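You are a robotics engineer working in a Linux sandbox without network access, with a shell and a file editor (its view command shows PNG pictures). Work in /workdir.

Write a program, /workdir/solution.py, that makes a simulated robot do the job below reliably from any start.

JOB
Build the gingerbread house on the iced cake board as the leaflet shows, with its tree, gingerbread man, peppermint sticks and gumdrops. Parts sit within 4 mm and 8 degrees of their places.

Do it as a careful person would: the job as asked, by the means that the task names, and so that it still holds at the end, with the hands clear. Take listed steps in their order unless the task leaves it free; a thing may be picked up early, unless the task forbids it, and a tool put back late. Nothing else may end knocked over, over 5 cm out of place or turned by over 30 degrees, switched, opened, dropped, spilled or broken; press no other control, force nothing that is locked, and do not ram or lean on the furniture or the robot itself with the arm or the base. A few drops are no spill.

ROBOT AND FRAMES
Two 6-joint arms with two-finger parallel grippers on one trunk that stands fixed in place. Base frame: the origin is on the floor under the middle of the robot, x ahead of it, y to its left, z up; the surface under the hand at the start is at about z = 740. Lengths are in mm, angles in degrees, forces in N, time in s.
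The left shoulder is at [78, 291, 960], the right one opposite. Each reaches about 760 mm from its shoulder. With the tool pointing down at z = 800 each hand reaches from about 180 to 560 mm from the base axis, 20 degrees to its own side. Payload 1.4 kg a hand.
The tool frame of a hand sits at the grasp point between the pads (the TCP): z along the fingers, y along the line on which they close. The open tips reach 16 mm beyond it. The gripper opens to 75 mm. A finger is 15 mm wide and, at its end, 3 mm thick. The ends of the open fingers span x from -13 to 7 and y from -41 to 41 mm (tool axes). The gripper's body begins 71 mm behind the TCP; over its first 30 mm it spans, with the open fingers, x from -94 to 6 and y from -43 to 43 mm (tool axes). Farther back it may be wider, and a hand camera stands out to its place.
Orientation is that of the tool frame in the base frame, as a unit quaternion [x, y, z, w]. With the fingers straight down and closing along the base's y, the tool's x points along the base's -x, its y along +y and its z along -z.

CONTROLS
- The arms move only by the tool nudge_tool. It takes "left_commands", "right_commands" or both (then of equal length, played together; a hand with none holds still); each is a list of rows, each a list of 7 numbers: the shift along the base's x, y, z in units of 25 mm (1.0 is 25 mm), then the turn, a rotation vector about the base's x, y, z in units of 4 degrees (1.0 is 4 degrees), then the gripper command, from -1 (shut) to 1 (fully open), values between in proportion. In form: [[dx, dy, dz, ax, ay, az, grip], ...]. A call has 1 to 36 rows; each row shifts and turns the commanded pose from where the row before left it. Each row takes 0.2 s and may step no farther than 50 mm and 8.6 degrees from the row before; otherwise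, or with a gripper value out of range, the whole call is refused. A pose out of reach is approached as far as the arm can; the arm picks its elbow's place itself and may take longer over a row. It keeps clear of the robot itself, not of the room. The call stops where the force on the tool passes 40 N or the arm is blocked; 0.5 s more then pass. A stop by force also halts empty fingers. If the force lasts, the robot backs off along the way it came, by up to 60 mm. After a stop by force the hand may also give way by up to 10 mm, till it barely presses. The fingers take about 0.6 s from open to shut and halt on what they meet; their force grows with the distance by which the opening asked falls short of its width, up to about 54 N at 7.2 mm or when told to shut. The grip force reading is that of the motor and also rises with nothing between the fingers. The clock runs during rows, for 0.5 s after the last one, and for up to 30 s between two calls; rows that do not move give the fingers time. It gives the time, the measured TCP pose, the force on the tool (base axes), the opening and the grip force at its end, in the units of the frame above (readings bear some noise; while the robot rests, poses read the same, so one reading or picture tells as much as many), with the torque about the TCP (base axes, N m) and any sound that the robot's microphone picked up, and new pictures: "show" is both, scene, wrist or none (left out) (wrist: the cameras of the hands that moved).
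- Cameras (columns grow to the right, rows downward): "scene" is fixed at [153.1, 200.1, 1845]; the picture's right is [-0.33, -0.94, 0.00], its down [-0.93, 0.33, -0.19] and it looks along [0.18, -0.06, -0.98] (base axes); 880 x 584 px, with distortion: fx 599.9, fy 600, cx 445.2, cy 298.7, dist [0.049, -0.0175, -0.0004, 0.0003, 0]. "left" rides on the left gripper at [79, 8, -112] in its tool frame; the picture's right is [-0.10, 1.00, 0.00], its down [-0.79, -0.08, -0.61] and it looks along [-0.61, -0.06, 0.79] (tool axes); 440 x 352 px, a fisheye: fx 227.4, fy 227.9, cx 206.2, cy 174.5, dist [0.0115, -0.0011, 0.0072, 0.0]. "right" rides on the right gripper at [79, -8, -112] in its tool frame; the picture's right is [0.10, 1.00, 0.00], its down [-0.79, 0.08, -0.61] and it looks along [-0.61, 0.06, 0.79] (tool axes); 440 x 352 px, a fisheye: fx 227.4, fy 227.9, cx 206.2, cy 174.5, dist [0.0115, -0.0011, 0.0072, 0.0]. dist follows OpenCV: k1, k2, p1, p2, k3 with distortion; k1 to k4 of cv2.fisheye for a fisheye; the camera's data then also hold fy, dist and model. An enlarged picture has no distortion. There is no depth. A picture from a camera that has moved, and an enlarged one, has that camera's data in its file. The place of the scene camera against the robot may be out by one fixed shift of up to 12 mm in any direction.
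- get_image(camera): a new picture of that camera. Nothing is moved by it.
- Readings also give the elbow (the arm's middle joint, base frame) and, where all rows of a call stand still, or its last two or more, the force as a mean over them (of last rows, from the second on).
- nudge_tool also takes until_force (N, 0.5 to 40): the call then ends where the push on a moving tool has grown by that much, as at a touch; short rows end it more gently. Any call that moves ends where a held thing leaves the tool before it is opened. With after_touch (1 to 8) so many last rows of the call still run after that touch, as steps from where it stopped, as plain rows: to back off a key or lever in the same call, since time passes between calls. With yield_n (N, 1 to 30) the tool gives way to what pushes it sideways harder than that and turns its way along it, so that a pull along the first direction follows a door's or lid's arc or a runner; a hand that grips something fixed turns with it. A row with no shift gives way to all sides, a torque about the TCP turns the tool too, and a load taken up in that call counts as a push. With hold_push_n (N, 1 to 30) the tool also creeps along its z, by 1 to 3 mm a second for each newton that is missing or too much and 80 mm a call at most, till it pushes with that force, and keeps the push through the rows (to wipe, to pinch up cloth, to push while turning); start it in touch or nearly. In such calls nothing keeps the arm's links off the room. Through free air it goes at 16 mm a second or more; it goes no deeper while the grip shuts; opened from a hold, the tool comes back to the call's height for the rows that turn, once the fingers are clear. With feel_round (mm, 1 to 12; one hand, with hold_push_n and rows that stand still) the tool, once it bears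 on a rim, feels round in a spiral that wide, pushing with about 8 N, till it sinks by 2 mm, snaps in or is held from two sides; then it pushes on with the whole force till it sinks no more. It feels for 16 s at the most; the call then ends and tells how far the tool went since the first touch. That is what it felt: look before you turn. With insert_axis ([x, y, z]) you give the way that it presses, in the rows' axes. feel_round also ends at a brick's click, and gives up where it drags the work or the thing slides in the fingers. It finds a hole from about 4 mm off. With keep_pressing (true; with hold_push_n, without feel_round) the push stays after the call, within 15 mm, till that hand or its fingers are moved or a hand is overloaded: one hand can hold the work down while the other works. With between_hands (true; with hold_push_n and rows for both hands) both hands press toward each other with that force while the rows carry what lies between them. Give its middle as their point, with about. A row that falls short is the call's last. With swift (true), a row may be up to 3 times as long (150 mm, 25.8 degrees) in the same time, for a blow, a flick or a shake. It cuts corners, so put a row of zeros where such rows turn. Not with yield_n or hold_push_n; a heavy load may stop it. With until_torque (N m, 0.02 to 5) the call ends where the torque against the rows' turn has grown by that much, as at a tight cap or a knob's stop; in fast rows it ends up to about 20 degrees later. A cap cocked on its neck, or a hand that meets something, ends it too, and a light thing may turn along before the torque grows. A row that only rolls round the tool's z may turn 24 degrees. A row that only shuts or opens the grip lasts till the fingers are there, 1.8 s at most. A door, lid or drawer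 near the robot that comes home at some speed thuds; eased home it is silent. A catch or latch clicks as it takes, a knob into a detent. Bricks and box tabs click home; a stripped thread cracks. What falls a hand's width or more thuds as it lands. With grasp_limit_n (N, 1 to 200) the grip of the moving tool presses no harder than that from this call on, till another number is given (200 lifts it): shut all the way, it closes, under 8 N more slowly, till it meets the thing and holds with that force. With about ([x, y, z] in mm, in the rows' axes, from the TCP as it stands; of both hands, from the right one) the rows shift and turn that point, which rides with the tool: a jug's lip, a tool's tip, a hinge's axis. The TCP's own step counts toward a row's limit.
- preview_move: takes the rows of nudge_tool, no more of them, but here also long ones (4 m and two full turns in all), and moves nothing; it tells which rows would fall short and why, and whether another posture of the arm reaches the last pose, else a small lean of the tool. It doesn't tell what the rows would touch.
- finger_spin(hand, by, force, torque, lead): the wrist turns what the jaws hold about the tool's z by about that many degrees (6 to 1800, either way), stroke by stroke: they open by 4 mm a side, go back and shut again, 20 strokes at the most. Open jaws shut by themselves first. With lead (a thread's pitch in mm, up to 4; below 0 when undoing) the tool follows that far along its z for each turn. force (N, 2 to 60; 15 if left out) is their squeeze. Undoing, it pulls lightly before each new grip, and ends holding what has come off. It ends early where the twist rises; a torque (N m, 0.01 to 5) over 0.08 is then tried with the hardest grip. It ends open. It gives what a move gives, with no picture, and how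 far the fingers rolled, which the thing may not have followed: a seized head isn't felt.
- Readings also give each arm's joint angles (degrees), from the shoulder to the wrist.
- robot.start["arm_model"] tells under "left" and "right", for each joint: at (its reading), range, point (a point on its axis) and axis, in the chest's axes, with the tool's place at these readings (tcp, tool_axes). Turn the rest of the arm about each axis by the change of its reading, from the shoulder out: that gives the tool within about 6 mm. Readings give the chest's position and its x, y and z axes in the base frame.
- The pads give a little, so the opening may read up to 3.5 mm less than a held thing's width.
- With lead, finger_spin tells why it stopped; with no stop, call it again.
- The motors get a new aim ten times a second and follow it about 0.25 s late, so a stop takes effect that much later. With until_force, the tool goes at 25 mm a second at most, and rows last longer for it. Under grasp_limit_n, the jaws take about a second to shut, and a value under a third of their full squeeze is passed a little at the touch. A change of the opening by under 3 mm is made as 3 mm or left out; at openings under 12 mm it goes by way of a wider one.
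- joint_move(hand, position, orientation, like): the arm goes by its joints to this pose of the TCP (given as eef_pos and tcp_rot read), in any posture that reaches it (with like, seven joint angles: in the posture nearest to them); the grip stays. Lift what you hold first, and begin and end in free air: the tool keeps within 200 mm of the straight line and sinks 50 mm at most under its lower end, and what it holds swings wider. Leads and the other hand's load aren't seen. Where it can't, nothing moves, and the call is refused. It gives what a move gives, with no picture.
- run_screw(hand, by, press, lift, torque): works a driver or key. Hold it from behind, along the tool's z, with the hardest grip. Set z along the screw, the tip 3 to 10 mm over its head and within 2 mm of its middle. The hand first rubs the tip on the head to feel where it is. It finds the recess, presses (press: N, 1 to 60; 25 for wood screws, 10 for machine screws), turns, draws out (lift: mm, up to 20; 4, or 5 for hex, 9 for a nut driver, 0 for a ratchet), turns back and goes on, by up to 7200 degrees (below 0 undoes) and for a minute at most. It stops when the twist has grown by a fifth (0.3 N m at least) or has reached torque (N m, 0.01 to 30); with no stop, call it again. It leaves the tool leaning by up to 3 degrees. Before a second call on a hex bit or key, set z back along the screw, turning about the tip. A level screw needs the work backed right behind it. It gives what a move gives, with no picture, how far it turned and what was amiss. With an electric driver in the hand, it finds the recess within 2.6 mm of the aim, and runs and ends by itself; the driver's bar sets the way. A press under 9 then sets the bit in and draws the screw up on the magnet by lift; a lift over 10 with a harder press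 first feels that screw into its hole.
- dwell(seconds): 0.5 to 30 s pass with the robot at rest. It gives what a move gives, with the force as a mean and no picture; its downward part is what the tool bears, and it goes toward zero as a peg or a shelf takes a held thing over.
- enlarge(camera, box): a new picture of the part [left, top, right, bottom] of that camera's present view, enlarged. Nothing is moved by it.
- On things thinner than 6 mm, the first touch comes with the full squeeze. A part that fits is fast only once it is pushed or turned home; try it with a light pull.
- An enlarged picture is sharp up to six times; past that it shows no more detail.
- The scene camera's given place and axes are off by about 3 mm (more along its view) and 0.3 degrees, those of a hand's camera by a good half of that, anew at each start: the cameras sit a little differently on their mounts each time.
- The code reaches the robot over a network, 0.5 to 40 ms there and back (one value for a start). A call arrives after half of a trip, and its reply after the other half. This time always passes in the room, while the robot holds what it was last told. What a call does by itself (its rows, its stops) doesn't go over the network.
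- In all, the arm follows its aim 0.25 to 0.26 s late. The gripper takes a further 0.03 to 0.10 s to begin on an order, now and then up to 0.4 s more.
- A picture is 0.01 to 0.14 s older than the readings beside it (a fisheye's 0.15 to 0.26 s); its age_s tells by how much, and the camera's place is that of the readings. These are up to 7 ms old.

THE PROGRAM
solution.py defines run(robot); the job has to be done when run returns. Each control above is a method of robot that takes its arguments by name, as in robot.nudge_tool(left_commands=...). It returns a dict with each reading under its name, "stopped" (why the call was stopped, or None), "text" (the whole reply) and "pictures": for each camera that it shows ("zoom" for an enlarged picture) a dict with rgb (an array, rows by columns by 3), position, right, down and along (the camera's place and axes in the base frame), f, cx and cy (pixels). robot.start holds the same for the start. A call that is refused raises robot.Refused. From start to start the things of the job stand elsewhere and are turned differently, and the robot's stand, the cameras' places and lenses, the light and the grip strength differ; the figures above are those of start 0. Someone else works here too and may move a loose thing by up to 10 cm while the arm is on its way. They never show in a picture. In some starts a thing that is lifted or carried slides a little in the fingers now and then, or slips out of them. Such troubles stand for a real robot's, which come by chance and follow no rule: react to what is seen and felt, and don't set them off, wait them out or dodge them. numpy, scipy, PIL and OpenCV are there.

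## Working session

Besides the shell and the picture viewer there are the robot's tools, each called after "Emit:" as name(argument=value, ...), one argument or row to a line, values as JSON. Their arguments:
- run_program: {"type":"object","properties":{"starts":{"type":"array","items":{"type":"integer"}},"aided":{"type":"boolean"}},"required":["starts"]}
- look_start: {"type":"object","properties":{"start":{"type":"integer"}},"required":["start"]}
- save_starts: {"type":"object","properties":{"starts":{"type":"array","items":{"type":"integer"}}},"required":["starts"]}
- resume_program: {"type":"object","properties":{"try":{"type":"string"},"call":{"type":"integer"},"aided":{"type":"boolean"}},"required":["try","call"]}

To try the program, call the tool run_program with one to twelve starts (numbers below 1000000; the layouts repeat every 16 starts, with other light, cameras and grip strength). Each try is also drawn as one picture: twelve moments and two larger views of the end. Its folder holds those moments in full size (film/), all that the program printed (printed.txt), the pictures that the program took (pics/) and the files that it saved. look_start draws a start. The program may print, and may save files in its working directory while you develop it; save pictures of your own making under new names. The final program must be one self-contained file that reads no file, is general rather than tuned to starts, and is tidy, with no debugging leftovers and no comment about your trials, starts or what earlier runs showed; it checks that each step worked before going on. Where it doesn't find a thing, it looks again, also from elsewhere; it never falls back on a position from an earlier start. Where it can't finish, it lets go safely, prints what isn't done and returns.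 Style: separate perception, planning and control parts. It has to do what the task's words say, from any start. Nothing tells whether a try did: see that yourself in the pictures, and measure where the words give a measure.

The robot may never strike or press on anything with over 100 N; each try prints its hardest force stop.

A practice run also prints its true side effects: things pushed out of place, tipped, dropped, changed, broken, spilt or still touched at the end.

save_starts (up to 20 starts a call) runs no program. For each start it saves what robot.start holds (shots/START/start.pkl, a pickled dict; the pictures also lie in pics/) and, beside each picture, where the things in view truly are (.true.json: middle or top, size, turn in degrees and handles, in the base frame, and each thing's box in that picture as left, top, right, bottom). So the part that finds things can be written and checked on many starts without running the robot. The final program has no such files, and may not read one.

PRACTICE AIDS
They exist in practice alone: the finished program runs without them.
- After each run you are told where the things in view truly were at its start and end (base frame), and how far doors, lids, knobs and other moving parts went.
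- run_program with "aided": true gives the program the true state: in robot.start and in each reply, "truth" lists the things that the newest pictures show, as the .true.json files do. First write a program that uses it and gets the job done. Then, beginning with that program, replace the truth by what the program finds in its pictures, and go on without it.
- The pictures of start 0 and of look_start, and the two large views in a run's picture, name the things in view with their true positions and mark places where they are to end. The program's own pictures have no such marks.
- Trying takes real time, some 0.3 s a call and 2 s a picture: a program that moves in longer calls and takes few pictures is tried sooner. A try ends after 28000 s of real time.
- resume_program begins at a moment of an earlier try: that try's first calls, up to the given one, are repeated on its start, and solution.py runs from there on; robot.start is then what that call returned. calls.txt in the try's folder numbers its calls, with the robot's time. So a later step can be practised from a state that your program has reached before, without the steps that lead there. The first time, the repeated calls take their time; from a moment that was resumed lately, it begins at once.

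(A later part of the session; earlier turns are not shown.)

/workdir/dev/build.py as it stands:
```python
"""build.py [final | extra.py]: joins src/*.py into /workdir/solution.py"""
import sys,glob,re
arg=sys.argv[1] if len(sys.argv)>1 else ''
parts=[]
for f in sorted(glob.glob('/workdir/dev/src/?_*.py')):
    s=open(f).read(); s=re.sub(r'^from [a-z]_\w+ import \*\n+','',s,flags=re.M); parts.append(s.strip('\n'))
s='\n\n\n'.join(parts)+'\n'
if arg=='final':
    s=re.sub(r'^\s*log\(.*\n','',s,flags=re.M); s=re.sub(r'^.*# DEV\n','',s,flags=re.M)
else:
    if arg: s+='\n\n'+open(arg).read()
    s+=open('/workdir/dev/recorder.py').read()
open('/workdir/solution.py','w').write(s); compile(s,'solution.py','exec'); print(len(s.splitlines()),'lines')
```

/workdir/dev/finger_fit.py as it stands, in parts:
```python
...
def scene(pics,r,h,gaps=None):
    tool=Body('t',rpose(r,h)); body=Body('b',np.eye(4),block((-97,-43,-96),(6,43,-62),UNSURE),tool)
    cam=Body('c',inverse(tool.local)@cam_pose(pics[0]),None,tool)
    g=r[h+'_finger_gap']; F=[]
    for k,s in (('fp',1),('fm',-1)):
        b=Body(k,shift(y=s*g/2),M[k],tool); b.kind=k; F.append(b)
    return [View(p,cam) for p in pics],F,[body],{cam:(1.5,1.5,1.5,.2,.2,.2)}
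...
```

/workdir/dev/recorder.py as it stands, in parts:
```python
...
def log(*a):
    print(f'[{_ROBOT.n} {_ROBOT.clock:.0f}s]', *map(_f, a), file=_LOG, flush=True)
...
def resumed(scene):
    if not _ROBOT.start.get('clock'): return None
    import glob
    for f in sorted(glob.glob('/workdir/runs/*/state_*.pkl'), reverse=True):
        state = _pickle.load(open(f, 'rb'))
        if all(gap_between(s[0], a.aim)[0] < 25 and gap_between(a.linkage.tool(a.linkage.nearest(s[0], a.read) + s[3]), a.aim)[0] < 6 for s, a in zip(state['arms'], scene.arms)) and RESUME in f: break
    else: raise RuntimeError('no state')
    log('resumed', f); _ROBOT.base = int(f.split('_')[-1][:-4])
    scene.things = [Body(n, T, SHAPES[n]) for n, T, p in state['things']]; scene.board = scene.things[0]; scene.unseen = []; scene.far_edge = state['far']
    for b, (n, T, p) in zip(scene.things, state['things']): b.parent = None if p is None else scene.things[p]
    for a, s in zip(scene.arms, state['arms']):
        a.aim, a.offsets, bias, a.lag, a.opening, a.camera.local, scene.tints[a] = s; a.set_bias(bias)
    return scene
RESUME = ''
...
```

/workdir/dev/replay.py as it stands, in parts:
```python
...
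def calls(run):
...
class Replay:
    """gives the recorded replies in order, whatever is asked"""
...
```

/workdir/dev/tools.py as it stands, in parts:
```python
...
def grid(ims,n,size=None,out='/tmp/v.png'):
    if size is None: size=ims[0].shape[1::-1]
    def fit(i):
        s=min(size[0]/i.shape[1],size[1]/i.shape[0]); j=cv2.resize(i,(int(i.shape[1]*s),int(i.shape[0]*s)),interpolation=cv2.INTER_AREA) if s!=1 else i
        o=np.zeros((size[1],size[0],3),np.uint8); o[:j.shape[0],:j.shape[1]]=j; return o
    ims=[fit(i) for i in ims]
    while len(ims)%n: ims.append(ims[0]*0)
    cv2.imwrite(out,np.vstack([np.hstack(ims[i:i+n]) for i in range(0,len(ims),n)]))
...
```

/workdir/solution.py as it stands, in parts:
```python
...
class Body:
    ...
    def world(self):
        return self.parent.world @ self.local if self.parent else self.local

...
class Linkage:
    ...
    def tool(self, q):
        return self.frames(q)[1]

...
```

```bash
cd /workdir/runs; cut -c1-230 011_start9/log.txt | grep -v "^  \|Trace"
```

```text
[18 38s] seek board ((0.39,0.55,414,37,2),(0.28,0.42,408,62,7),(0.14,0.37,386,8,-24))
[18 38s] seek board ((0.65,0.54,402,46,2),(0.03,0.42,670,-80,89),(0.06,0.41,674,-180,104))
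[18 38s] seek board ((0.56,0.53,417,-26,-6),(0.22,0.36,394,-5,8),(0.20,0.35,354,-36,-159))
[18 38s] seek board ((0.72,0.42,413,-26,-5),(0.66,0.35,413,-49,-6),(0.20,0.32,412,-76,1))
[21 52s] seek board ((1.00,0.61,409,10,2),(0.35,0.43,407,35,2),(0.11,0.39,402,33,34),(0.11,0.35,397,-15,-27))
[21 52s] board left (358,1.00) (22.87,7.87)
[23 57s] board left (272,0.99) (10.60,4.21)
[25 62s] board left (309,0.99) (1.47,0.24)
[27 66s] board left (253,0.98) (2.64,0.32)
[29 71s] board left (444,1.00) (5.80,0.24)
[31 76s] board left (367,0.98) (2.02,0.33)
[33 80s] board left (417,0.98) (3.01,0.90)
[35 84s] board left (226,0.96) (3.87,0.20)
[35 84s] hand-eye [-0.2 -1.2 -1.7] miss 1.22 [-0.0 0.4 -1.5 -2.6 -0.6 -6.3]
[38 94s] board right (326,0.96) (18.00,2.17)
[40 98s] board right (293,0.98) (3.01,1.45)
[42 105s] board right (443,1.00) (10.19,0.69)
[44 109s] board right (350,0.99) (9.36,0.67)
[46 112s] board right (358,0.98) (2.18,0.88)
[48 117s] board right (245,0.97) (5.82,1.36)
[50 123s] board right (442,0.99) (8.02,0.69)
[52 127s] board right (238,0.93) (7.43,0.71)
[52 127s] hand-eye [-1.8 -0.3 6.5] miss 1.57 [-1.2 0.6 -1.1 -0.6 -0.4 -2.9]
[52 127s] seek wide rack ((0.83,0.31,412,255,-91),(0.16,0.30,408,260,152),(0.33,0.29,408,257,88),(0.27,0.28,386,285,178))
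[52 127s] seek narrow rack ((0.83,0.29,407,428,-97),(0.32,0.29,302,442,82),(0.22,0.25,406,429,83),(0.05,0.25,252,469,35))
[52 127s] seek roof ((0.66,0.62,316,-228,172),(0.58,0.61,315,-232,-8),(0.59,0.61,429,-215,4),(0.56,0.58,430,-220,-178))
[52 127s] seek roof ((0.59,0.61,429,-215,4),(0.56,0.58,430,-220,-178),(0.23,0.54,430,-221,28),(0.23,0.54,427,-223,141))
[52 127s] seek chimney ((0.73,0.30,520,-436,0),(0.54,0.30,517,-434,165),(0.78,0.29,519,-435,30),(0.63,0.29,517,-435,90))
[52 127s] seek stick holder ((0.16,0.16,220,208,74),(0.18,0.15,223,328,89),(0.25,0.15,221,239,86),(0.20,0.15,219,182,84))
[52 127s] seek red gumdrop ((0.61,0.34,466,-412,0),(0.00,0.13,489,-424,0),(0.00,0.08,441,-412,0),(0.22,0.05,458,-400,0))
[52 127s] seek green gumdrop ((0.56,0.25,510,-231,0),(0.28,0.14,490,-242,0),(0.06,0.10,495,-211,0),(0.36,0.07,531,-235,0))
[52 127s] seek yellow gumdrop ((0.89,0.43,437,-508,0),(0.16,0.16,227,144,0),(0.19,0.15,212,120,0),(0.14,0.13,211,97,0))
[52 127s] STATE 52 cpu 34.09
[52 127s] PLAN wall left 0.50 0 [0.2 0.0 -1.0 -1.2 0.0 48.9]
[54 152s]   look wall 479 0.93 (66,0.99) hand [0.3 0.1 1.0] thing [2.5 -1.1] 0.10
[56 155s]   look wall 445 0.82 (128,0.96) hand [0.1 -0.1 0.4] thing [0.0 0.3] -0.10
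[58 158s]   look wall 392 0.80 (88,0.70) hand [0.1 -0.1 -0.2] thing [0.1 0.0] -0.00
[58 158s]   hover 14.00 [1.2 -0.7 2.6] [0.1 -0.2 -0.0]
[60 160s]   look wall 405 0.81 (94,0.73) hand [-0.4 -0.1 -0.2] thing [-0.2 0.0] 0.20
[60 160s]   hover 14.00 [-0.6 -0.9 -0.1] [0.0 0.3 0.2]
[62 163s]   look wall 344 0.79 (76,0.66) hand [-0.2 -0.3 0.1] thing [-0.0 0.1] -0.10
[62 163s]   down [-0.4 -0.3 1.9]
[63 166s]   gripped 3.60 23.10
[64 168s]   lifted 3.60 22.00
[65 168s]   in hand (84,0.82) [-0.4 -0.4 -0.3 -1.3 0.5 0.0]
[68 176s]   board (((524,0.99),(67,0.71)),((408,0.97),(77,0.64))) part [1.1 -0.1 1.5 -0.3 -1.8 -0.0] hands ((1.62,0.38),(2.37,0.69))
[71 181s]   board (((421,0.99),(54,0.59)),((398,0.94),(73,0.60))) part [-0.1 -0.3 0.1 -0.2 0.1 0.0] hands ((0.56,0.07),(0.81,0.19))
[71 181s]   hover 12.50 [-4.6 -4.1 11.3 -0.4 -0.0 -0.1] [4.6 4.3]
[74 184s]   board (((437,0.95),(56,0.66)),((404,0.99),(76,0.62))) part [-0.2 0.2 0.2 0.3 0.0 -0.3] hands ((0.32,0.14),(0.11,0.05))
[74 184s]   hover 12.50 [-0.6 -0.3 11.9 0.4 0.1 -0.4] [0.7 0.7]
[77 186s]   board (((403,0.99),(43,0.61)),((396,0.93),(51,0.57))) part [-0.0 0.1 -0.5 0.1 -0.2 -0.0] hands ((0.86,0.15),(0.45,0.03))
[77 186s]   down -2 [-0.7 0.3 0.9 0.6 -0.1 -0.2] lag [0.4 0.6 2.7]
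[81 190s]   board (((462,0.98),(56,0.50)),((400,0.93),(85,0.93))) part [0.1 0.1 0.8 -1.5 0.8 0.9] hands ((2.34,0.14),(0.99,0.08))
[81 190s]   SET wall [-1.0 0.4 -2.0 -1.1 0.7 0.6] TRUE ([1.1 0.5 -2.0],-90.00,0)
[81 190s] STATE 81 cpu 42.62
[81 190s] PLAN wall left 0.10 0 [0.0 0.0 -1.0 -0.0 0.0 49.0]
[83 194s]   look wall 238 0.94 (54,0.98) hand [-0.0 0.2 1.5] thing [-1.2 -2.7] -0.10
[85 198s]   look wall 306 0.98 (119,0.98) hand [0.2 -0.6 0.2] thing [0.7 2.5] 0.10
[87 200s]   look wall 223 0.76 (82,0.73) hand [0.6 -0.2 -1.1] thing [0.4 0.1] -0.10
[87 200s]   hover 10.00 [2.1 -2.9 3.3] [0.6 -0.2 -0.2]
[89 203s]   look wall 233 0.83 (85,0.75) hand [0.1 0.1 0.2] thing [0.1 -0.1] -0.00
[89 203s]   hover 10.00 [0.3 0.4 0.5] [0.1 -0.3 -0.0]
[91 205s]   look wall 214 0.79 (72,0.67) hand [0.2 0.1 0.3] thing [0.0 -0.0] -0.00
[91 205s]   down [-0.4 -0.1 0.8]
[92 208s]   gripped 3.40 20.00
[93 210s]   lifted 3.40 20.30
[94 210s]   in hand (86,0.86) [-0.3 -0.4 -0.1 -1.3 0.1 -0.1]
[99 226s]   board (((188,0.82),(53,0.63)),((209,0.92),(74,0.75))) part [-0.0 -0.2 3.5 -0.6 -0.6 0.1] hands ((1.67,0.52),(2.28,1.00))
[102 229s]   board (((141,0.83),(53,0.62)),((209,0.95),(76,0.78))) part [0.1 -0.3 -0.2 -0.3 -0.3 0.1] hands ((0.77,0.10),(0.58,0.13))
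[102 229s]   hover 12.50 [-0.5 -2.2 11.3 -0.4 -0.2 -0.1] [0.5 2.3]
[105 232s]   board (((151,0.82),(51,0.60)),((200,0.94),(75,0.78))) part [0.0 -0.1 -0.2 0.0 -0.1 -0.1] hands ((0.61,0.30),(0.41,0.05))
[105 232s]   hover 12.50 [-0.0 -0.7 12.1 0.2 -0.2 0.2] [0.0 0.9]
[108 234s]   board (((159,0.94),(50,0.59)),((191,0.83),(53,0.71))) part [-0.1 -0.1 0.4 -0.1 0.0 -0.0] hands ((1.26,0.18),(0.62,0.06))
[108 234s]   down -2 [-0.5 -0.6 2.1 -0.2 0.1 0.2] lag [0.3 1.2 3.3]
[112 238s]   board (((168,0.81),(59,0.55)),((201,0.86),(56,0.88))) part [-0.4 0.1 0.3 -0.2 -0.5 -1.0] hands ((1.46,0.21),(0.50,0.09))
[112 238s]   SET wall [-0.2 -0.4 -1.0 -0.4 -0.2 -0.8] TRUE ([1.7 0.0 -2.0],-90.00,0)
[112 238s] STATE 112 cpu 47.70
[112 238s] PLAN door left 0.70 0 [-0.1 0.0 -1.0 -4.4 -0.0 44.0]
[114 247s]   look door 165 0.84 (29,0.58) hand [0.5 -0.1 2.5] thing [-1.0 0.1] 0.40
[116 250s]   look door 213 0.83 (38,0.68) hand [0.3 0.4 0.5] thing [-0.9 1.5] -0.30
[118 252s]   look door 162 0.64 (35,0.50) hand [0.0 -0.1 0.0] thing [-0.0 -0.0] -0.10
[118 252s]   hover 10.00 [1.9 1.3 1.4] [0.1 0.4 0.1]
[120 255s]   look door 171 0.67 (32,0.47) hand [0.1 0.1 0.4] thing [-0.0 0.0] 0.20
[120 255s]   hover 10.00 [-0.1 0.4 0.1] [-0.0 0.2 -0.2]
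[122 257s]   look door 152 0.58 (30,0.40) hand [-0.1 -0.7 -0.2] thing [0.0 -0.1] 0.10
[122 257s]   down [0.1 -0.3 0.3]
[123 259s]   gripped 5.60 19.90
[124 261s]   lifted 5.60 19.80
[125 261s]   in hand (70,0.80) [-0.1 -0.1 -0.1 -0.9 0.5 -0.5]
[130 281s]   board (((188,0.89),(37,0.88)),((59,0.26),(0,0.00))) part [-0.1 -0.0 -0.1 -0.1 0.2 -0.1] hands ((3.14,0.23),(2.07,0.96))
[133 285s]   board (((270,0.87),(42,0.89)),((78,0.22),(0,0.00))) part [-0.1 0.0 -0.1 -0.1 0.3 0.0] hands ((1.50,0.65),(1.20,0.81))
[133 285s]   hover 12.50 [13.0 7.6 10.3 0.7 -0.6 -0.2] [13.0 7.6]
[136 288s]   board (((280,0.90),(42,0.89)),((83,0.25),(0,0.00))) part [-0.1 -0.0 -0.1 -0.0 0.3 0.0] hands ((0.52,0.36),(0.40,0.11))
[136 288s]   hover 12.50 [4.9 3.7 10.9 -0.1 -0.2 -0.0] [4.9 3.7]
[139 290s]   board (((284,0.91),(42,0.91)),((88,0.27),(5,0.17))) part [-0.1 -0.0 -0.1 -0.0 -0.1 0.0] hands ((0.55,0.14),(0.66,0.10))
[139 290s]   hover 12.50 [2.1 2.5 12.2 -0.2 -0.0 0.2] [2.1 2.5]
[142 293s]   board (((273,0.86),(39,0.85)),((87,0.26),(4,0.13))) part [0.0 0.0 -0.1 0.1 0.1 0.1] hands ((0.37,0.10),(0.79,0.07))
[142 293s]   hover 12.50 [2.4 1.3 11.0 -0.0 0.1 -0.0] [2.4 1.3]
[145 296s]   board (((275,0.88),(42,0.91)),((85,0.26),(0,0.00))) part [-0.0 -0.0 -0.0 -0.0 0.0 0.0] hands ((0.26,0.06),(0.34,0.06))
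[145 296s]   hover 12.50 [3.0 1.9 12.1 0.1 -0.0 0.2] [3.0 1.9]
[148 298s]   board (((276,0.90),(41,0.89)),((87,0.25),(0,0.00))) part [-0.0 0.0 0.1 0.0 -0.1 0.1] hands ((2.00,0.15),(0.44,0.09))
[148 298s]   down -2 [3.9 2.8 8.1 -0.1 -0.5 0.2] lag [-1.7 2.5 8.8]
[152 302s]   board (((320,0.92),(47,0.94)),((79,0.24),(2,0.11))) part [1.7 -0.1 -0.2 -0.8 -0.3 2.0] hands ((3.66,0.25),(0.40,0.19))
[152 302s]   SET door [2.8 -0.3 -1.4 -1.7 -0.5 2.2] TRUE ([0.1 4.5 -2.0],90.00,0)
[152 302s] STATE 152 cpu 58.66
[152 302s] PLAN window gable left 0.20 0 [0.1 0.0 -1.0 -0.6 0.0 91.0]
[154 307s]   look window gable 307 0.94 (85,0.97) hand [-0.0 0.1 0.0] thing [-1.1 -3.0] -0.10
[156 310s]   look window gable 367 0.94 (94,0.91) hand [0.1 -0.3 0.7] thing [0.2 1.1] 0.10
[158 313s]   look window gable 379 0.93 (101,0.87) hand [0.6 -0.3 -0.6] thing [0.4 0.2] -0.00
[158 313s]   hover 10.00 [0.3 6.4 -2.0] [-0.3 -0.6 0.3]
[160 316s]   look window gable 349 0.88 (87,0.72) hand [0.1 -0.1 0.0] thing [0.1 0.1] -0.10
[160 316s]   hover 10.00 [-0.1 0.4 -0.0] [0.2 0.1 -0.1]
[162 318s]   look window gable 359 0.88 (93,0.75) hand [0.1 -0.2 0.1] thing [0.0 0.0] 0.10
[162 318s]   down [-1.1 1.2 0.9]
[163 320s]   gripped 5.30 18.30
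[164 322s]   lifted 5.30 18.50
[165 322s]   in hand (91,0.83) [0.3 0.0 -0.1 -0.0 0.2 -0.0]
[169 336s]   board (((258,0.87),(55,0.72)),((61,0.69),(100,0.80))) part [1.0 0.2 -0.7 -0.1 0.0 0.2] hands ((2.22,0.26),(3.64,0.10))
[172 340s]   board (((189,0.80),(48,0.65)),((59,0.70),(107,0.76))) part [-1.0 0.1 0.0 0.1 -0.3 -0.2] hands ((2.91,0.15),(0.78,0.32))
[172 340s]   hover 66.00 [-0.1 -3.1 71.1 -0.1 -0.5 0.0] [0.1 3.1]
[175 342s]   board (((188,0.78),(33,0.52)),((50,0.68),(101,0.73))) part [-0.2 0.1 0.1 0.2 0.0 -0.3] hands ((0.35,0.18),(0.56,0.17))
[175 342s]   hover 66.00 [-0.9 0.3 65.7 0.2 0.2 -0.3] [1.0 0.6]
[178 345s]   board (((191,0.80),(33,0.52)),((54,0.68),(101,0.74))) part [0.2 0.0 0.2 0.0 -0.1 -0.1] hands ((0.15,0.20),(0.28,0.08))
[178 345s]   hover 66.00 [0.5 -0.4 67.4 0.1 -0.3 0.0] [0.5 0.5]
[181 348s]   board (((162,0.71),(37,0.58)),((62,0.70),(65,0.73))) part [0.1 -0.0 -0.1 0.0 -0.2 0.1] hands ((1.44,0.15),(0.75,0.11))
[181 348s]   down 34 [0.1 -0.0 33.5 -0.0 -0.7 0.3] lag [0.3 -0.9 0.5]
[184 352s]   board (((118,0.62),(37,0.59)),((47,0.55),(74,0.89))) part [-0.1 0.0 0.3 0.1 0.2 0.0] hands ((1.05,0.17),(0.18,0.25))
[184 352s]   down -2 [-0.8 0.7 -0.1 0.3 -0.1 0.3] lag [0.3 0.5 1.4]
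[188 356s]   board (((174,0.72),(49,0.66)),((46,0.52),(90,0.97))) part [0.2 -0.7 2.1 0.0 -0.3 -0.2] hands ((1.52,0.17),(0.66,0.17))
[188 356s]   SET window gable [-0.9 0.0 -0.1 0.4 -0.2 0.1] TRUE ([-0.1 0.0 -2.5],0.00,0)
[188 356s] STATE 188 cpu 64.78
[188 356s] PLAN doorway gable left 0.50 0 [0.3 0.0 -1.0 -1.8 0.0 88.8]
[190 361s]   look doorway gable 229 0.93 (86,0.91) hand [-0.2 -0.1 -0.8] thing [0.7 0.5] 0.20
[192 364s]   look doorway gable 296 0.88 (121,0.98) hand [-0.0 -0.1 -0.4] thing [0.4 0.2] -0.20
[194 367s]   look doorway gable 317 0.88 (102,0.72) hand [0.6 -0.7 0.8] thing [0.2 0.4] 0.20
[194 367s]   hover 10.00 [2.5 -1.6 2.2] [-0.1 -0.6 -0.0]
[196 370s]   look doorway gable 311 0.87 (97,0.72) hand [0.0 -0.1 -0.2] thing [0.1 0.1] -0.00
[196 370s]   hover 10.00 [-0.2 -0.9 1.1] [0.4 -0.1 0.4]
[198 372s]   look doorway gable 309 0.86 (93,0.67) hand [0.1 0.1 0.1] thing [0.1 -0.0] -0.00
[198 372s]   hover 10.00 [0.3 0.8 -0.7] [-0.4 -0.3 -0.3]
[200 374s]   look doorway gable 301 0.84 (97,0.66) hand [-0.3 -0.1 0.0] thing [-0.0 0.0] -0.00
[200 374s]   down [-0.3 -0.5 1.4]
[201 377s]   gripped 3.90 19.00
[202 379s]   lifted 3.90 18.90
[203 379s]   in hand (95,0.72) [-0.1 0.0 -0.3 -0.5 -0.6 -0.6]
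[208 400s]   board (((231,0.88),(47,0.44)),((147,0.85),(92,0.72))) part [1.0 0.3 -0.1 0.2 -0.8 -0.3] hands ((2.71,0.43),(3.28,0.36))
[211 403s]   board (((298,0.80),(42,0.43)),((133,0.87),(90,0.84))) part [-0.5 0.0 -0.1 -0.2 -0.1 0.4] hands ((3.33,0.27),(0.63,0.36))
[211 403s]   hover 66.00 [-2.6 -0.6 68.0 -0.2 -0.2 0.8] [2.7 1.4]
[214 406s]   board (((308,0.82),(43,0.44)),((126,0.81),(94,0.85))) part [-0.1 0.0 0.2 -0.0 0.1 0.1] hands ((0.30,0.11),(0.38,0.10))
[214 406s]   hover 66.00 [0.0 -0.7 67.0 -0.2 -0.2 0.1] [0.0 0.8]
[217 409s]   board (((319,0.81),(34,0.52)),((135,0.85),(86,0.83))) part [0.0 -0.0 -0.0 -0.0 0.1 0.5] hands ((1.12,0.14),(0.68,0.14))
[217 409s]   down 34 [-0.7 0.2 34.6 -0.2 -0.2 0.6] lag [-0.1 -0.5 0.4]
[220 413s]   board (((318,0.79),(23,0.38)),((147,0.87),(14,0.13))) part [-0.2 -0.1 -0.0 0.1 0.2 0.4] hands ((1.22,0.28),(0.95,0.26))
[220 413s]   down -2 [8.5 -0.6 3.5 -0.1 -1.8 1.4] lag [5.9 -1.2 4.4]
[224 417s]   board (((301,0.79),(9,0.15)),((145,0.90),(17,0.18))) part [-0.9 0.4 0.9 0.9 -1.8 -0.4] hands ((2.43,0.26),(0.73,0.24))
[224 417s]   SET doorway gable [5.0 1.2 0.6 1.0 -3.2 0.9] TRUE ([5.0 -0.4 4.5],0.00,7)
[224 417s] STATE 224 cpu 72.82
[224 417s] PLAN roof left 2.40 0 [-0.6 0.4 -0.7 4.3 -2.5 20.9]
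[227 430s]   look roof 127 0.82 (127,0.82) hand [2.1 -0.1 2.0] thing [-1.6 1.3] -0.10
[229 433s]   look roof 142 0.86 (142,0.86) hand [2.8 0.1 2.3] thing [-1.1 1.3] 0.20
[231 436s]   look roof 132 0.80 (132,0.80) hand [0.7 0.4 0.2] thing [-0.0 0.4] 0.30
[231 436s]   hover 10.00 [-0.2 1.3 -0.6] [0.1 -0.6 0.2]
[233 438s]   look roof 135 0.79 (135,0.79) hand [-0.8 -0.7 -0.3] thing [0.0 -0.5] -0.00
[233 438s]   hover 10.00 [-0.4 -0.1 -0.8] [-0.1 0.4 0.1]
[235 440s]   look roof 126 0.80 (126,0.80) hand [0.2 0.3 0.3] thing [0.0 0.0] 0.00
[235 440s]   down [-1.8 -0.4 -0.1]
[236 443s]   gripped 17.90 15.20
[237 445s]   lifted 17.90 14.30
[238 445s]   in hand (98,0.61) [-1.1 0.3 0.5 -0.9 -1.3 1.1]
[242 458s]   board (((66,0.97),(86,0.62)),((87,0.91),(48,0.65))) part [0.9 0.4 -0.5 -0.1 -1.5 -0.3] hands ((1.05,0.82),(2.78,0.11))
[245 461s]   board (((68,0.89),(78,0.57)),((69,0.84),(46,0.63))) part [0.2 -0.1 0.1 0.2 -0.0 -0.3] hands ((1.46,0.11),(2.91,0.45))
[245 461s]   hover 42.00 [5.4 -1.2 40.1 0.3 -0.0 -0.7] [6.2 1.7]
[248 464s]   board (((68,0.85),(80,0.57)),((67,0.86),(51,0.67))) part [0.2 -0.1 0.2 0.2 0.0 -0.2] hands ((1.40,0.37),(0.85,0.24))
[248 464s]   hover 42.00 [0.8 -2.0 40.5 0.2 -0.1 -0.2] [1.0 2.2]
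[251 466s]   board (((66,0.90),(80,0.57)),((66,0.85),(61,0.81))) part [0.1 0.0 0.1 0.1 -0.0 -0.1] hands ((0.56,0.31),(0.54,0.14))
[251 466s]   hover 42.00 [1.5 -1.0 40.1 0.3 -0.5 -0.0] [1.5 1.1]
[254 469s]   board (((73,0.89),(79,0.54)),((67,0.89),(61,0.80))) part [0.1 -0.0 0.0 -0.0 0.1 0.0] hands ((0.30,0.16),(0.62,0.18))
[254 469s]   hover 42.00 [-0.4 0.3 41.3 0.1 0.1 0.3] [0.7 0.5]
[257 472s]   board (((84,0.85),(38,0.40)),((78,0.82),(32,0.70))) part [1.0 0.0 -0.5 -0.9 -3.0 -0.4] hands ((2.92,0.37),(1.62,0.37))
[257 472s]   down -2 [-7.4 7.6 8.1 -0.3 -2.5 -0.6] lag [10.2 -5.7 1.5]
[261 476s]   board (((124,0.96),(33,0.32)),((75,0.77),(8,0.11))) part [-0.1 0.8 -0.5 -2.9 -2.6 -0.0] hands ((2.71,0.32),(0.86,0.11))
[261 476s]   SET roof [-8.4 8.3 6.6 -3.4 -4.8 -0.5] TRUE ([26.3 -1.3 -15.8],-34.00,46)
[261 476s] STATE 261 cpu 81.04
[261 476s] PLAN roof right 0.20 0 [0.0 0.0 -1.0 -0.0 -0.0 23.0]
[263 482s]   look roof 115 0.70 (115,0.70) hand [0.1 0.2 -1.9] thing [3.4 -3.7] -0.60
[265 485s]   look roof 4 0.02 (4,0.02) hand [-0.2 -0.1 -0.0] thing [-1.0 -0.0] 0.20
[267 487s]   look roof 5 0.03 (5,0.03) hand [0.2 0.1 0.1] thing [0.1 -0.0] -0.10
[267 487s]   hover 10.00 [1.2 0.7 -0.4] [-0.1 -0.0 -0.1]
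[269 489s]   look roof 7 0.03 (7,0.03) hand [0.2 0.0 0.3] thing [0.0 -0.0] 0.00
[269 489s]   down [0.6 0.3 1.2]
[270 492s]   gripped 0.00 9.30
<run_path>.Trouble: missed the roof
```

View /workdir/runs/011_start9/film.png

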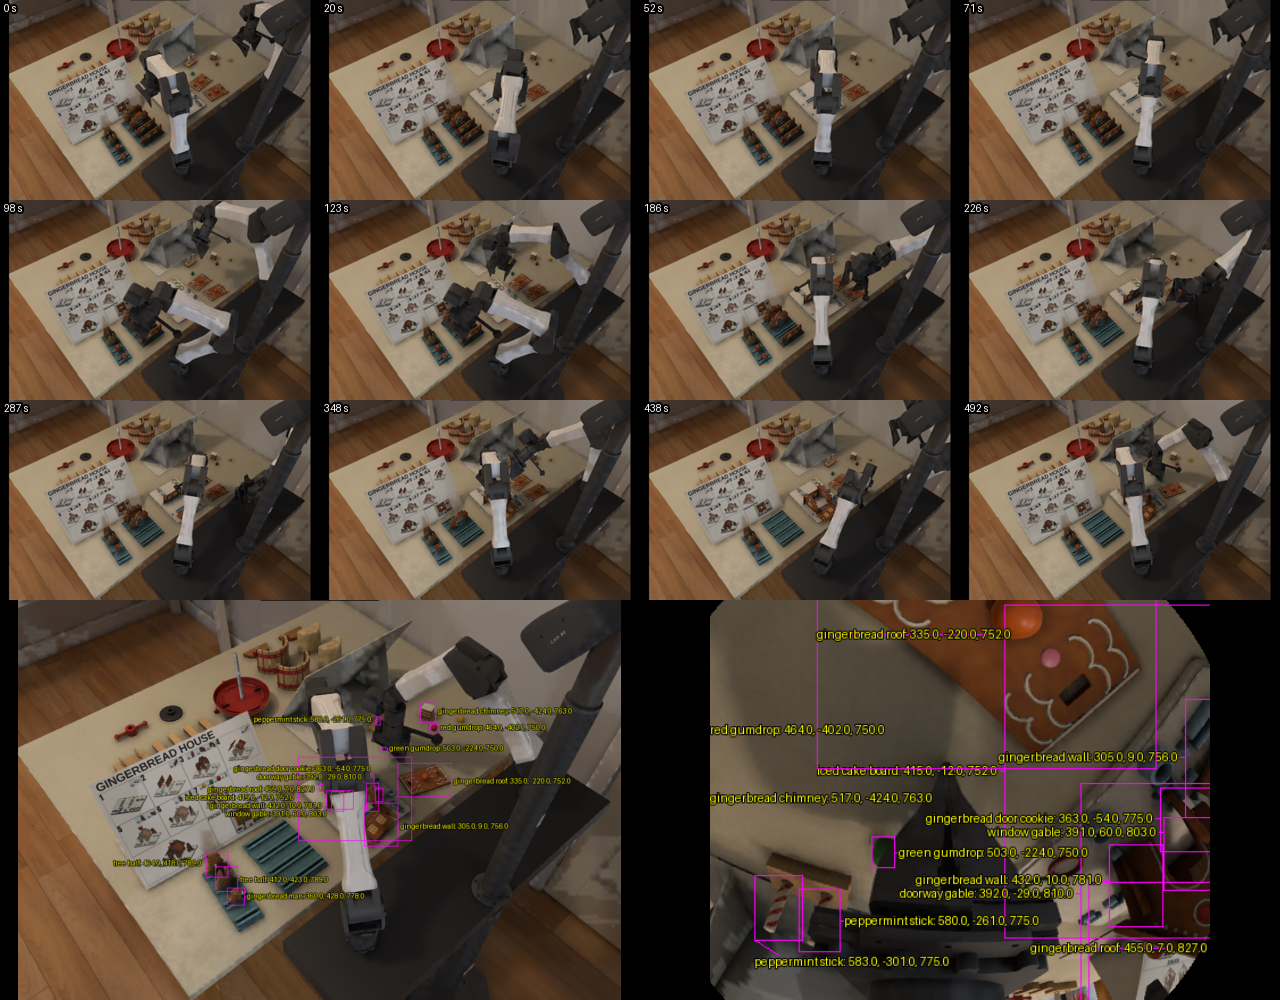

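```bash
cd /workdir/dev; cat > sheet.py <<'E'
"""sheet.py RUN first last [step] : contact sheet of the fit overlays"""
from tools import *
import sys,os
run=glob.glob('/workdir/runs/'+sys.argv[1])[0]; want=sys.argv[2:]
fs=sorted(glob.glob(run+'/fits/*.jpg'))
def ok(n):
    for w in want:
        a,_,b=w.partition('-')
        if int(a)<=n<=int(b or a): return True
ims=[]
for f in fs:
    n=int(os.path.basename(f)[:4])
    if ok(n):
        im=cv2.imread(f)
        for k in range(im.shape[1]//440):
            t=im[:,440*k:440*k+440].copy(); cv2.putText(t,str(n),(4,18),0,0.6,(0,255,255),2); ims.append(t)
n=len(ims); cols=min(n,4 if n>6 else 3); grid(ims,cols,(440,440) if n<=6 else (380,380))
E
./py sheet.py 011_start9 112 130 133 148 152 169
```

```text
(no output)
```

View /tmp/v.png

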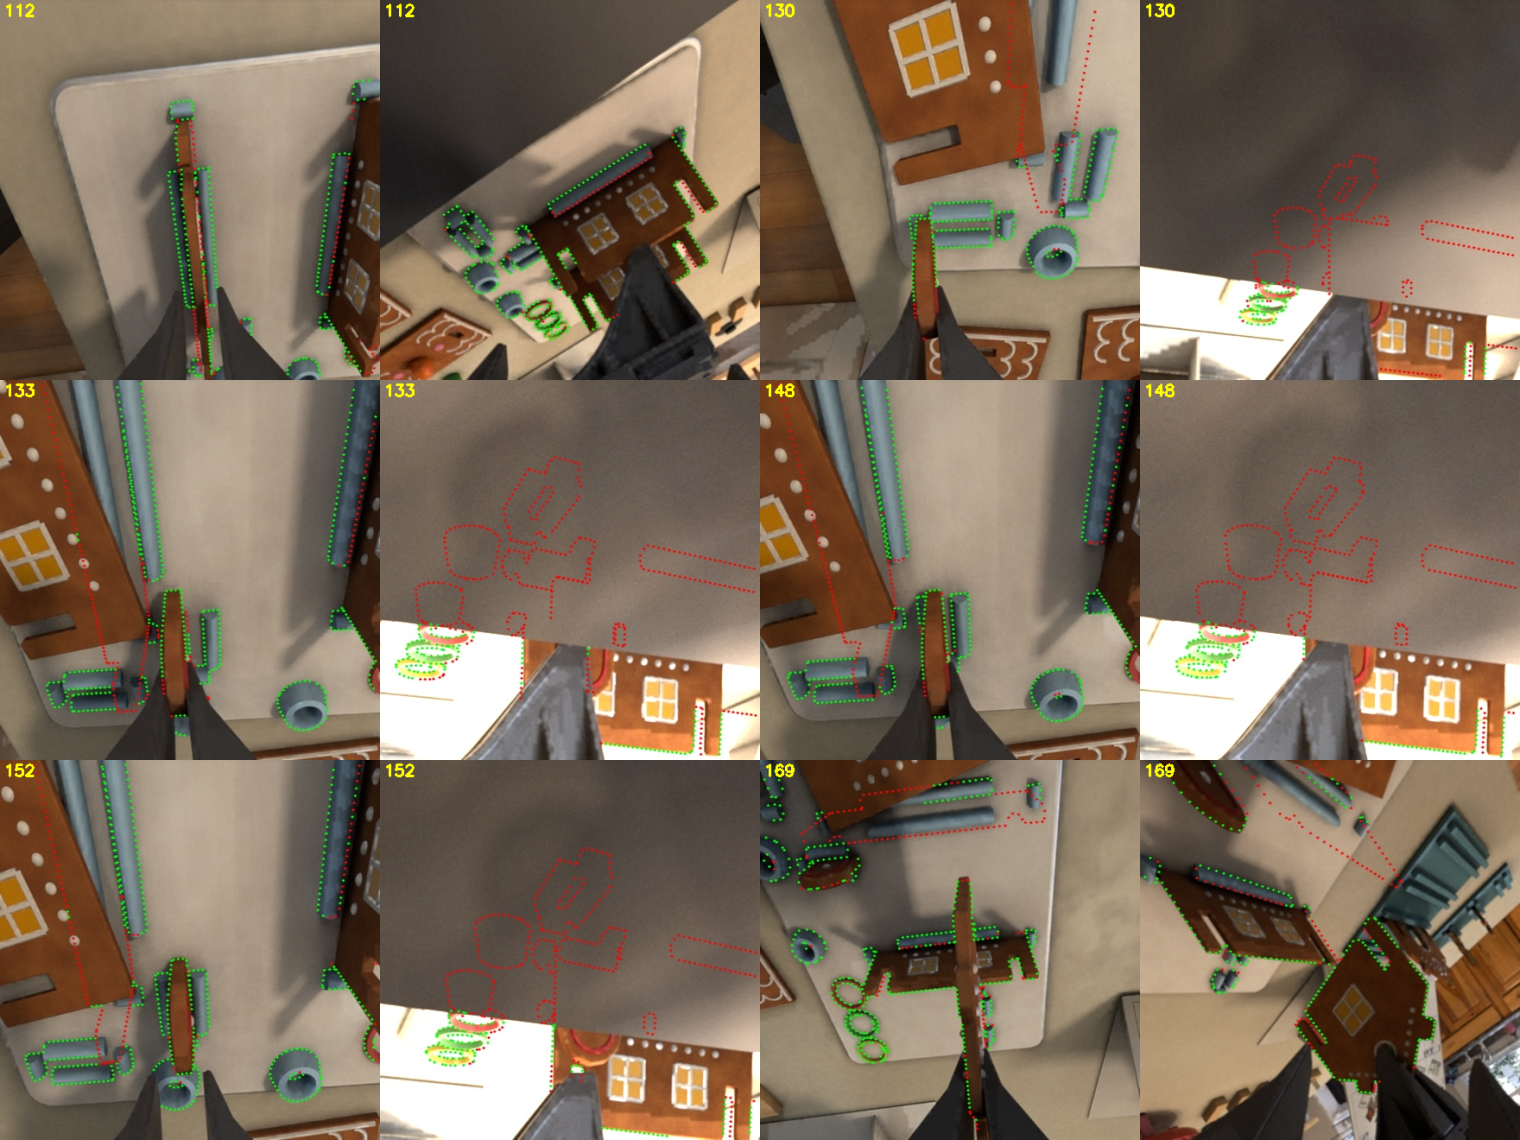

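```bash
cd /workdir/dev; ./py - <<'E'
from replay import *
d,C=calls('011_start9')
np.set_printoptions(suppress=True,precision=1,linewidth=200)
for n,name,a,r in C[124:150]:
    if name=='nudge_tool':
        h='left' if 'left_commands' in a else 'right'
        print(n,h,len(a[h+'_commands']),np.sum(a[h+'_commands'],0)[:3]*25,r['left_eef_pos'],r['right_eef_pos'],r[h+'_wrist_force'],r['stopped'])
print(C[126][3]['text']); print(C[127][3]['text'][:400]); print(C[131][3]['text'][:400])
E
cut -c1-200 ../runs/011_start13/log.txt | grep -v "^  \|Trace" | sed -n 1,60p | grep -v "board l\|board r"
```

```text
124 left 8 [ 0.1  1.1 31.1] [316.7, 437.5, 817.5] [197.1, -37.9, 925.7] [0.4, -1.0, -1.2] None
126 left 36 [ -10.3 -505.2   13. ] [307.3, -65.9, 835.1] [197.2, -37.9, 925.7] [-0.5, 0.9, 1.3] None
127 left 4 [ -4.1  -1.  -11.9] [299.9, -66.7, 822.3] [197.2, -37.9, 925.8] [0.1, 0.5, 1.0] None
128 right 16 [-57.7 -96.9  -4.2] [300.2, -67.0, 821.7] [140.2, -134.7, 921.1] [-0.3, 0.7, -0.6] None
131 left 12 [ 56.6  30.3 -17.3] [356.8, -36.5, 805.2] [140.5, -134.3, 921.5] [-2.8, 2.8, -0.6] None
134 left 9 [ 2.9 -8.   0.5] [359.5, -44.3, 805.6] [140.5, -134.4, 921.4] [-2.2, 3.0, 0.2] None
137 left 9 [ 0.9 -1.5  0.8] [360.5, -46.8, 806.5] [140.6, -134.5, 921.4] [-1.2, 0.8, 0.5] None
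140 left 9 [ 0.4  0.4 -0.2] [361.6, -46.4, 805.7] [140.6, -134.5, 921.3] [-2.2, 3.0, 0.2] None
143 left 9 [-0.6 -0.4  1. ] [361.0, -46.0, 807.0] [140.6, -134.6, 921.3] [-2.5, 2.2, 0.2] None
146 left 7 [  0.8  -1.8 -15. ] [359.9, -44.8, 801.0] [140.7, -134.6, 921.3] [-0.3, -0.1, 15.0] None
149 left 3 [0. 0. 0.] [362.0, -47.3, 791.6] [140.7, -134.6, 921.3] [-1.6, 2.3, 0.8] None
clock: 272.4
left_eef_pos: [307.3, -65.9, 835.1]
left_tcp_rot: [0.702, 0.709, -0.071, -0.021]
left_wrist_force: [-0.5, 0.9, 1.3]
left_ft_torque: [0.02, 0.01, -0.03]
left_finger_gap: 5.6
left_finger_force: 20.1
left_joint angles: [55.9, 53.6, 0.0, 59.3, 67.8, 81.5, -33.6]
left_elbow: [189.9, 107.1, 1116.9]
right_eef_pos: [197.2, -37.9, 925.7]
right_tcp_rot: [0.248, 0.877, 0.222, 0.348]
right_wrist_force: [0.8, -0.1, 0.0]
right_ft_torque: [-0.02, 0.04, 0.02]
right_finger_gap: 75.0
right_finger_force: 0.1
right_joint angles: [77.2, -19.4, 0.0, 143.4, 26.6, 130.8, 97.6]
right_elbow: [45.1, -365.9, 1209.0]
left joints allow a turn about the tool's z of: [80.0, -150.0]
chest position: [0.1, 0.0, 960.0]
chest axes: [[1.0, 0.0, 0.0], [0.0, 1.0, 0.0], [0.0, 0.0, 1.0]]
clock: 273.8
left_eef_pos: [299.9, -66.7, 822.3]
left_tcp_rot: [0.683, 0.727, -0.062, -0.028]
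left_wrist_force: [0.1, 0.5, 1.0]
left_ft_torque: [-0.02, 0.02, -0.02]
left_finger_gap: 5.6
left_finger_force: 19.6
left_joint angles: [56.7, 54.7, 0.0, 60.4, 66.4, 82.3, -29.9]
left_elbow: [188.9, 102.9, 1112.9]
right_eef_pos: [197.2, -37.9, 925.8]
right_tcp_rot: [0.248, 0.877, 0.222, 0.348]
right_wrist_
clock: 284.8
left_eef_pos: [356.8, -36.5, 805.2]
left_tcp_rot: [0.688, 0.725, -0.028, -0.018]
left_wrist_force: [-2.8, 2.8, -0.6]
left_ft_torque: [-0.03, 0.06, -0.02]
left_finger_gap: 5.6
left_finger_force: 19.7
left_joint angles: [50.6, 58.2, 0.0, 57.8, 65.7, 86.5, -36.4]
left_elbow: [215.0, 110.8, 1099.1]
right_eef_pos: [140.5, -134.3, 921.5]
right_tcp_rot: [-0.077, 0.878, 0.104, 0.461]
right_wr
[18 37s] seek board ((0.55,0.54,417,29,8),(0.26,0.41,412,55,15),(0.23,0.33,395,0,-11))
[18 37s] seek board ((0.78,0.57,417,27,9),(0.80,0.44,415,49,12),(0.02,0.41,678,-148,80))
[18 37s] seek board ((0.53,0.42,416,18,13),(0.26,0.36,390,28,24),(0.16,0.35,390,5,31))
[18 37s] seek board ((0.72,0.46,438,24,11),(0.13,0.35,366,8,104),(0.11,0.34,505,20,106))
[35 80s] hand-eye [1.3 0.3 -1.9] miss 1.38 [0.0 0.1 -0.7 -0.6 -0.1 -1.9]
[52 124s] hand-eye [1.2 1.5 0.5] miss 1.40 [-2.3 0.2 -0.2 0.9 -2.4 1.1]
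[52 124s] seek wide rack ((0.14,0.30,385,120,170),(0.34,0.30,424,243,85),(0.16,0.29,413,212,-123),(0.49,0.29,372,246,-95))
[52 124s] seek narrow rack ((0.00,0.39,433,240,-120),(0.00,0.38,409,208,78),(0.00,0.38,453,160,144),(0.00,0.37,481,124,0))
[52 124s] seek roof ((0.65,0.64,334,-302,3),(0.66,0.62,335,-302,-177),(0.57,0.60,460,-241,18),(0.65,0.59,334,-302,4))
[52 124s] seek roof ((0.57,0.60,460,-241,18),(0.35,0.56,460,-241,-178),(0.24,0.56,459,-239,42),(0.22,0.53,456,-241,137))
[52 124s] seek chimney ((0.00,0.33,293,584,0),(0.00,0.33,289,584,30),(0.00,0.32,293,584,90),(0.00,0.32,293,584,165))
[52 124s] seek stick holder ((0.20,0.23,207,258,89),(0.24,0.22,207,286,90),(0.21,0.22,207,237,87),(0.23,0.21,208,321,90))
[52 124s] seek red gumdrop ((0.59,0.32,497,-353,0),(0.40,0.15,354,389,0),(0.44,0.11,476,-353,0),(0.25,0.09,519,-355,0))
[52 124s] seek green gumdrop ((0.60,0.24,549,-192,0),(0.20,0.10,573,-193,0),(0.00,0.09,537,-168,0),(0.19,0.07,526,-202,0))
[52 124s] seek yellow gumdrop ((0.47,0.24,550,-361,0),(0.21,0.15,219,187,0),(0.10,0.15,202,144,0),(0.10,0.15,200,120,0))
[52 124s] STATE 52 cpu 31.46
[52 124s] PLAN wall left 0.30 0 [0.0 0.0 -1.0 -0.0 0.0 49.0]
[54 148s]   look wall 258 0.58 (90,1.00) hand [0.0 -0.2 0.6] thing [0.8 3.9] 0.20
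[56 151s]   look wall 226 0.47 (91,0.84) hand [0.1 -0.1 0.0] thing [0.5 0.4] -0.10
[58 154s]   look wall 178 0.54 (76,0.79) hand [0.6 -0.6 -0.3] thing [0.4 0.4] 0.10
[58 154s]   hover 10.00 [2.1 -0.7 0.3] [0.3 -0.0 0.0]
[60 156s]   look wall 193 0.57 (88,0.87) hand [0.0 -0.0 0.1] thing [0.0 0.0] -0.00
[60 156s]   hover 10.00 [-0.7 0.4 -0.4] [-0.2 -0.3 0.3]
[62 158s]   look wall 169 0.53 (72,0.76) hand [-0.8 -0.4 0.4] thing [-0.1 0.1] 0.00
[62 158s]   down [-0.3 -0.4 0.2]
[63 161s]   gripped 3.80 22.90
[64 164s]   lifted 3.80 23.20
[65 164s]   in hand (79,0.92) [1.3 -0.4 0.0 -1.0 0.0 0.0]
<run_path>.Trouble: no way for the left arm
```

```bash
cd /workdir/dev; cat > rerun.py <<'E'
"""offline replay of a run with its own (or the current) solution.py, from the start or from a checkpoint"""
from replay import *
import importlib.util
def load(path):
    sp=importlib.util.spec_from_file_location('sol',path); m=importlib.util.module_from_spec(sp); sp.loader.exec_module(m); return m
def setup(run,state=None,until=None,own=True):
    R=Replay(run,until); m=load(R.d+'/solution.py' if own else '/workdir/solution.py')
    os.makedirs('/tmp/rr',exist_ok=True); os.chdir('/tmp/rr')
    if state:
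        k=max(i for i in range(state+1) if R.c[i][1] in('nudge_tool','dwell'))
        st=dict(R.start); st.update({a:b for a,b in R.c[k][3].items() if a!='pictures'}); R.start=st; R.i=state; m.RESUME=f'{R.d}/state_{state}.pkl'
    return R,m
def go(R,m):
    try: m.run(R)
    except End: pass
    print(open('/tmp/rr/log.txt').read())
E
cat > /tmp/p1.py <<'E'
s=open('recorder.py').read()
a=s.index("    import glob\n"); b=s.index("    log('resumed'")
s=s[:a]+"    f = RESUME; state = _pickle.load(open(f, 'rb'))\n"+s[b:]
s=s.replace("if not _ROBOT.start.get('clock'): return None","if not RESUME: return None")
open('recorder.py','w').write(s)
E
python /tmp/p1.py; ./py build.py; cat > /tmp/a.py <<'E'
from rerun import *
R,m=setup('011_start9',112,126,own=False)
o=m.travel
def tr(scene,arm,q,heading=-m.Z):
    m.log('travel',arm.hand,arm.linkage.tool(q)[:3,3],np.degrees(q),np.degrees(arm.lag),np.degrees(arm.bias),arm.held.local[:3,3] if arm.held else 0,scene.board.world[:3,3]); o(scene,arm,q,heading)
m.travel=tr
go(R,m)
E
./py /tmp/a.py
```

```text
1682 lines
[0 0s] resumed /workdir/runs/011_start9/state_112.pkl
[0 0s] STATE 112 cpu 1.05
[0 0s] PLAN door left 0.70 0 [-0.1 0.0 -1.0 -4.4 -0.0 44.0]
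[0 0s] travel left [329.6 441.7 892.0] [-32.0 13.0 109.7 54.1 93.9 50.9] [5.3 -9.7 13.6 -4.5 -3.8 -27.5] [0.7 0.8 -1.9 -2.3 -0.2 -5.8] 0 [428.9 -16.3 752.0]
[2 247s]   look door 165 0.84 (29,0.58) hand [0.5 -0.1 2.5] thing [-1.0 0.1] 0.40
[2 247s] travel left [329.8 442.1 837.0] [-32.1 18.2 116.7 42.0 93.9 51.2] [-1.0 -5.0 3.0 -0.8 0.5 -34.4] [0.3 0.3 -0.7 -3.7 -1.1 -6.2] 0 [428.9 -16.3 752.0]
[4 250s]   look door 213 0.83 (38,0.68) hand [0.3 0.4 0.5] thing [-0.9 1.5] -0.30
[6 252s]   look door 162 0.64 (35,0.50) hand [0.0 -0.1 0.0] thing [-0.0 -0.0] -0.10
[6 252s]   hover 10.00 [1.9 1.3 1.4] [0.1 0.4 0.1]
[8 255s]   look door 171 0.67 (32,0.47) hand [0.1 0.1 0.4] thing [-0.0 0.0] 0.20
[8 255s]   hover 10.00 [-0.1 0.4 0.1] [-0.0 0.2 -0.2]
[10 257s]   look door 152 0.58 (30,0.40) hand [-0.1 -0.7 -0.2] thing [0.0 -0.1] 0.10
[10 257s]   down [0.1 -0.3 0.3]
[11 259s]   gripped 5.60 19.90
[12 261s]   lifted 5.60 19.80
[13 261s]   in hand (70,0.80) [-0.1 -0.1 -0.1 -0.9 0.5 -0.5]
[13 261s] travel left [376.0 -66.6 832.9] [51.4 61.7 44.1 71.4 86.3 -41.9] [-0.6 -5.5 3.7 -0.5 1.2 -33.6] [-0.3 0.2 -0.9 -3.6 -2.3 -6.7] [8.2 0.1 41.9] [428.9 -16.3 752.0]
```

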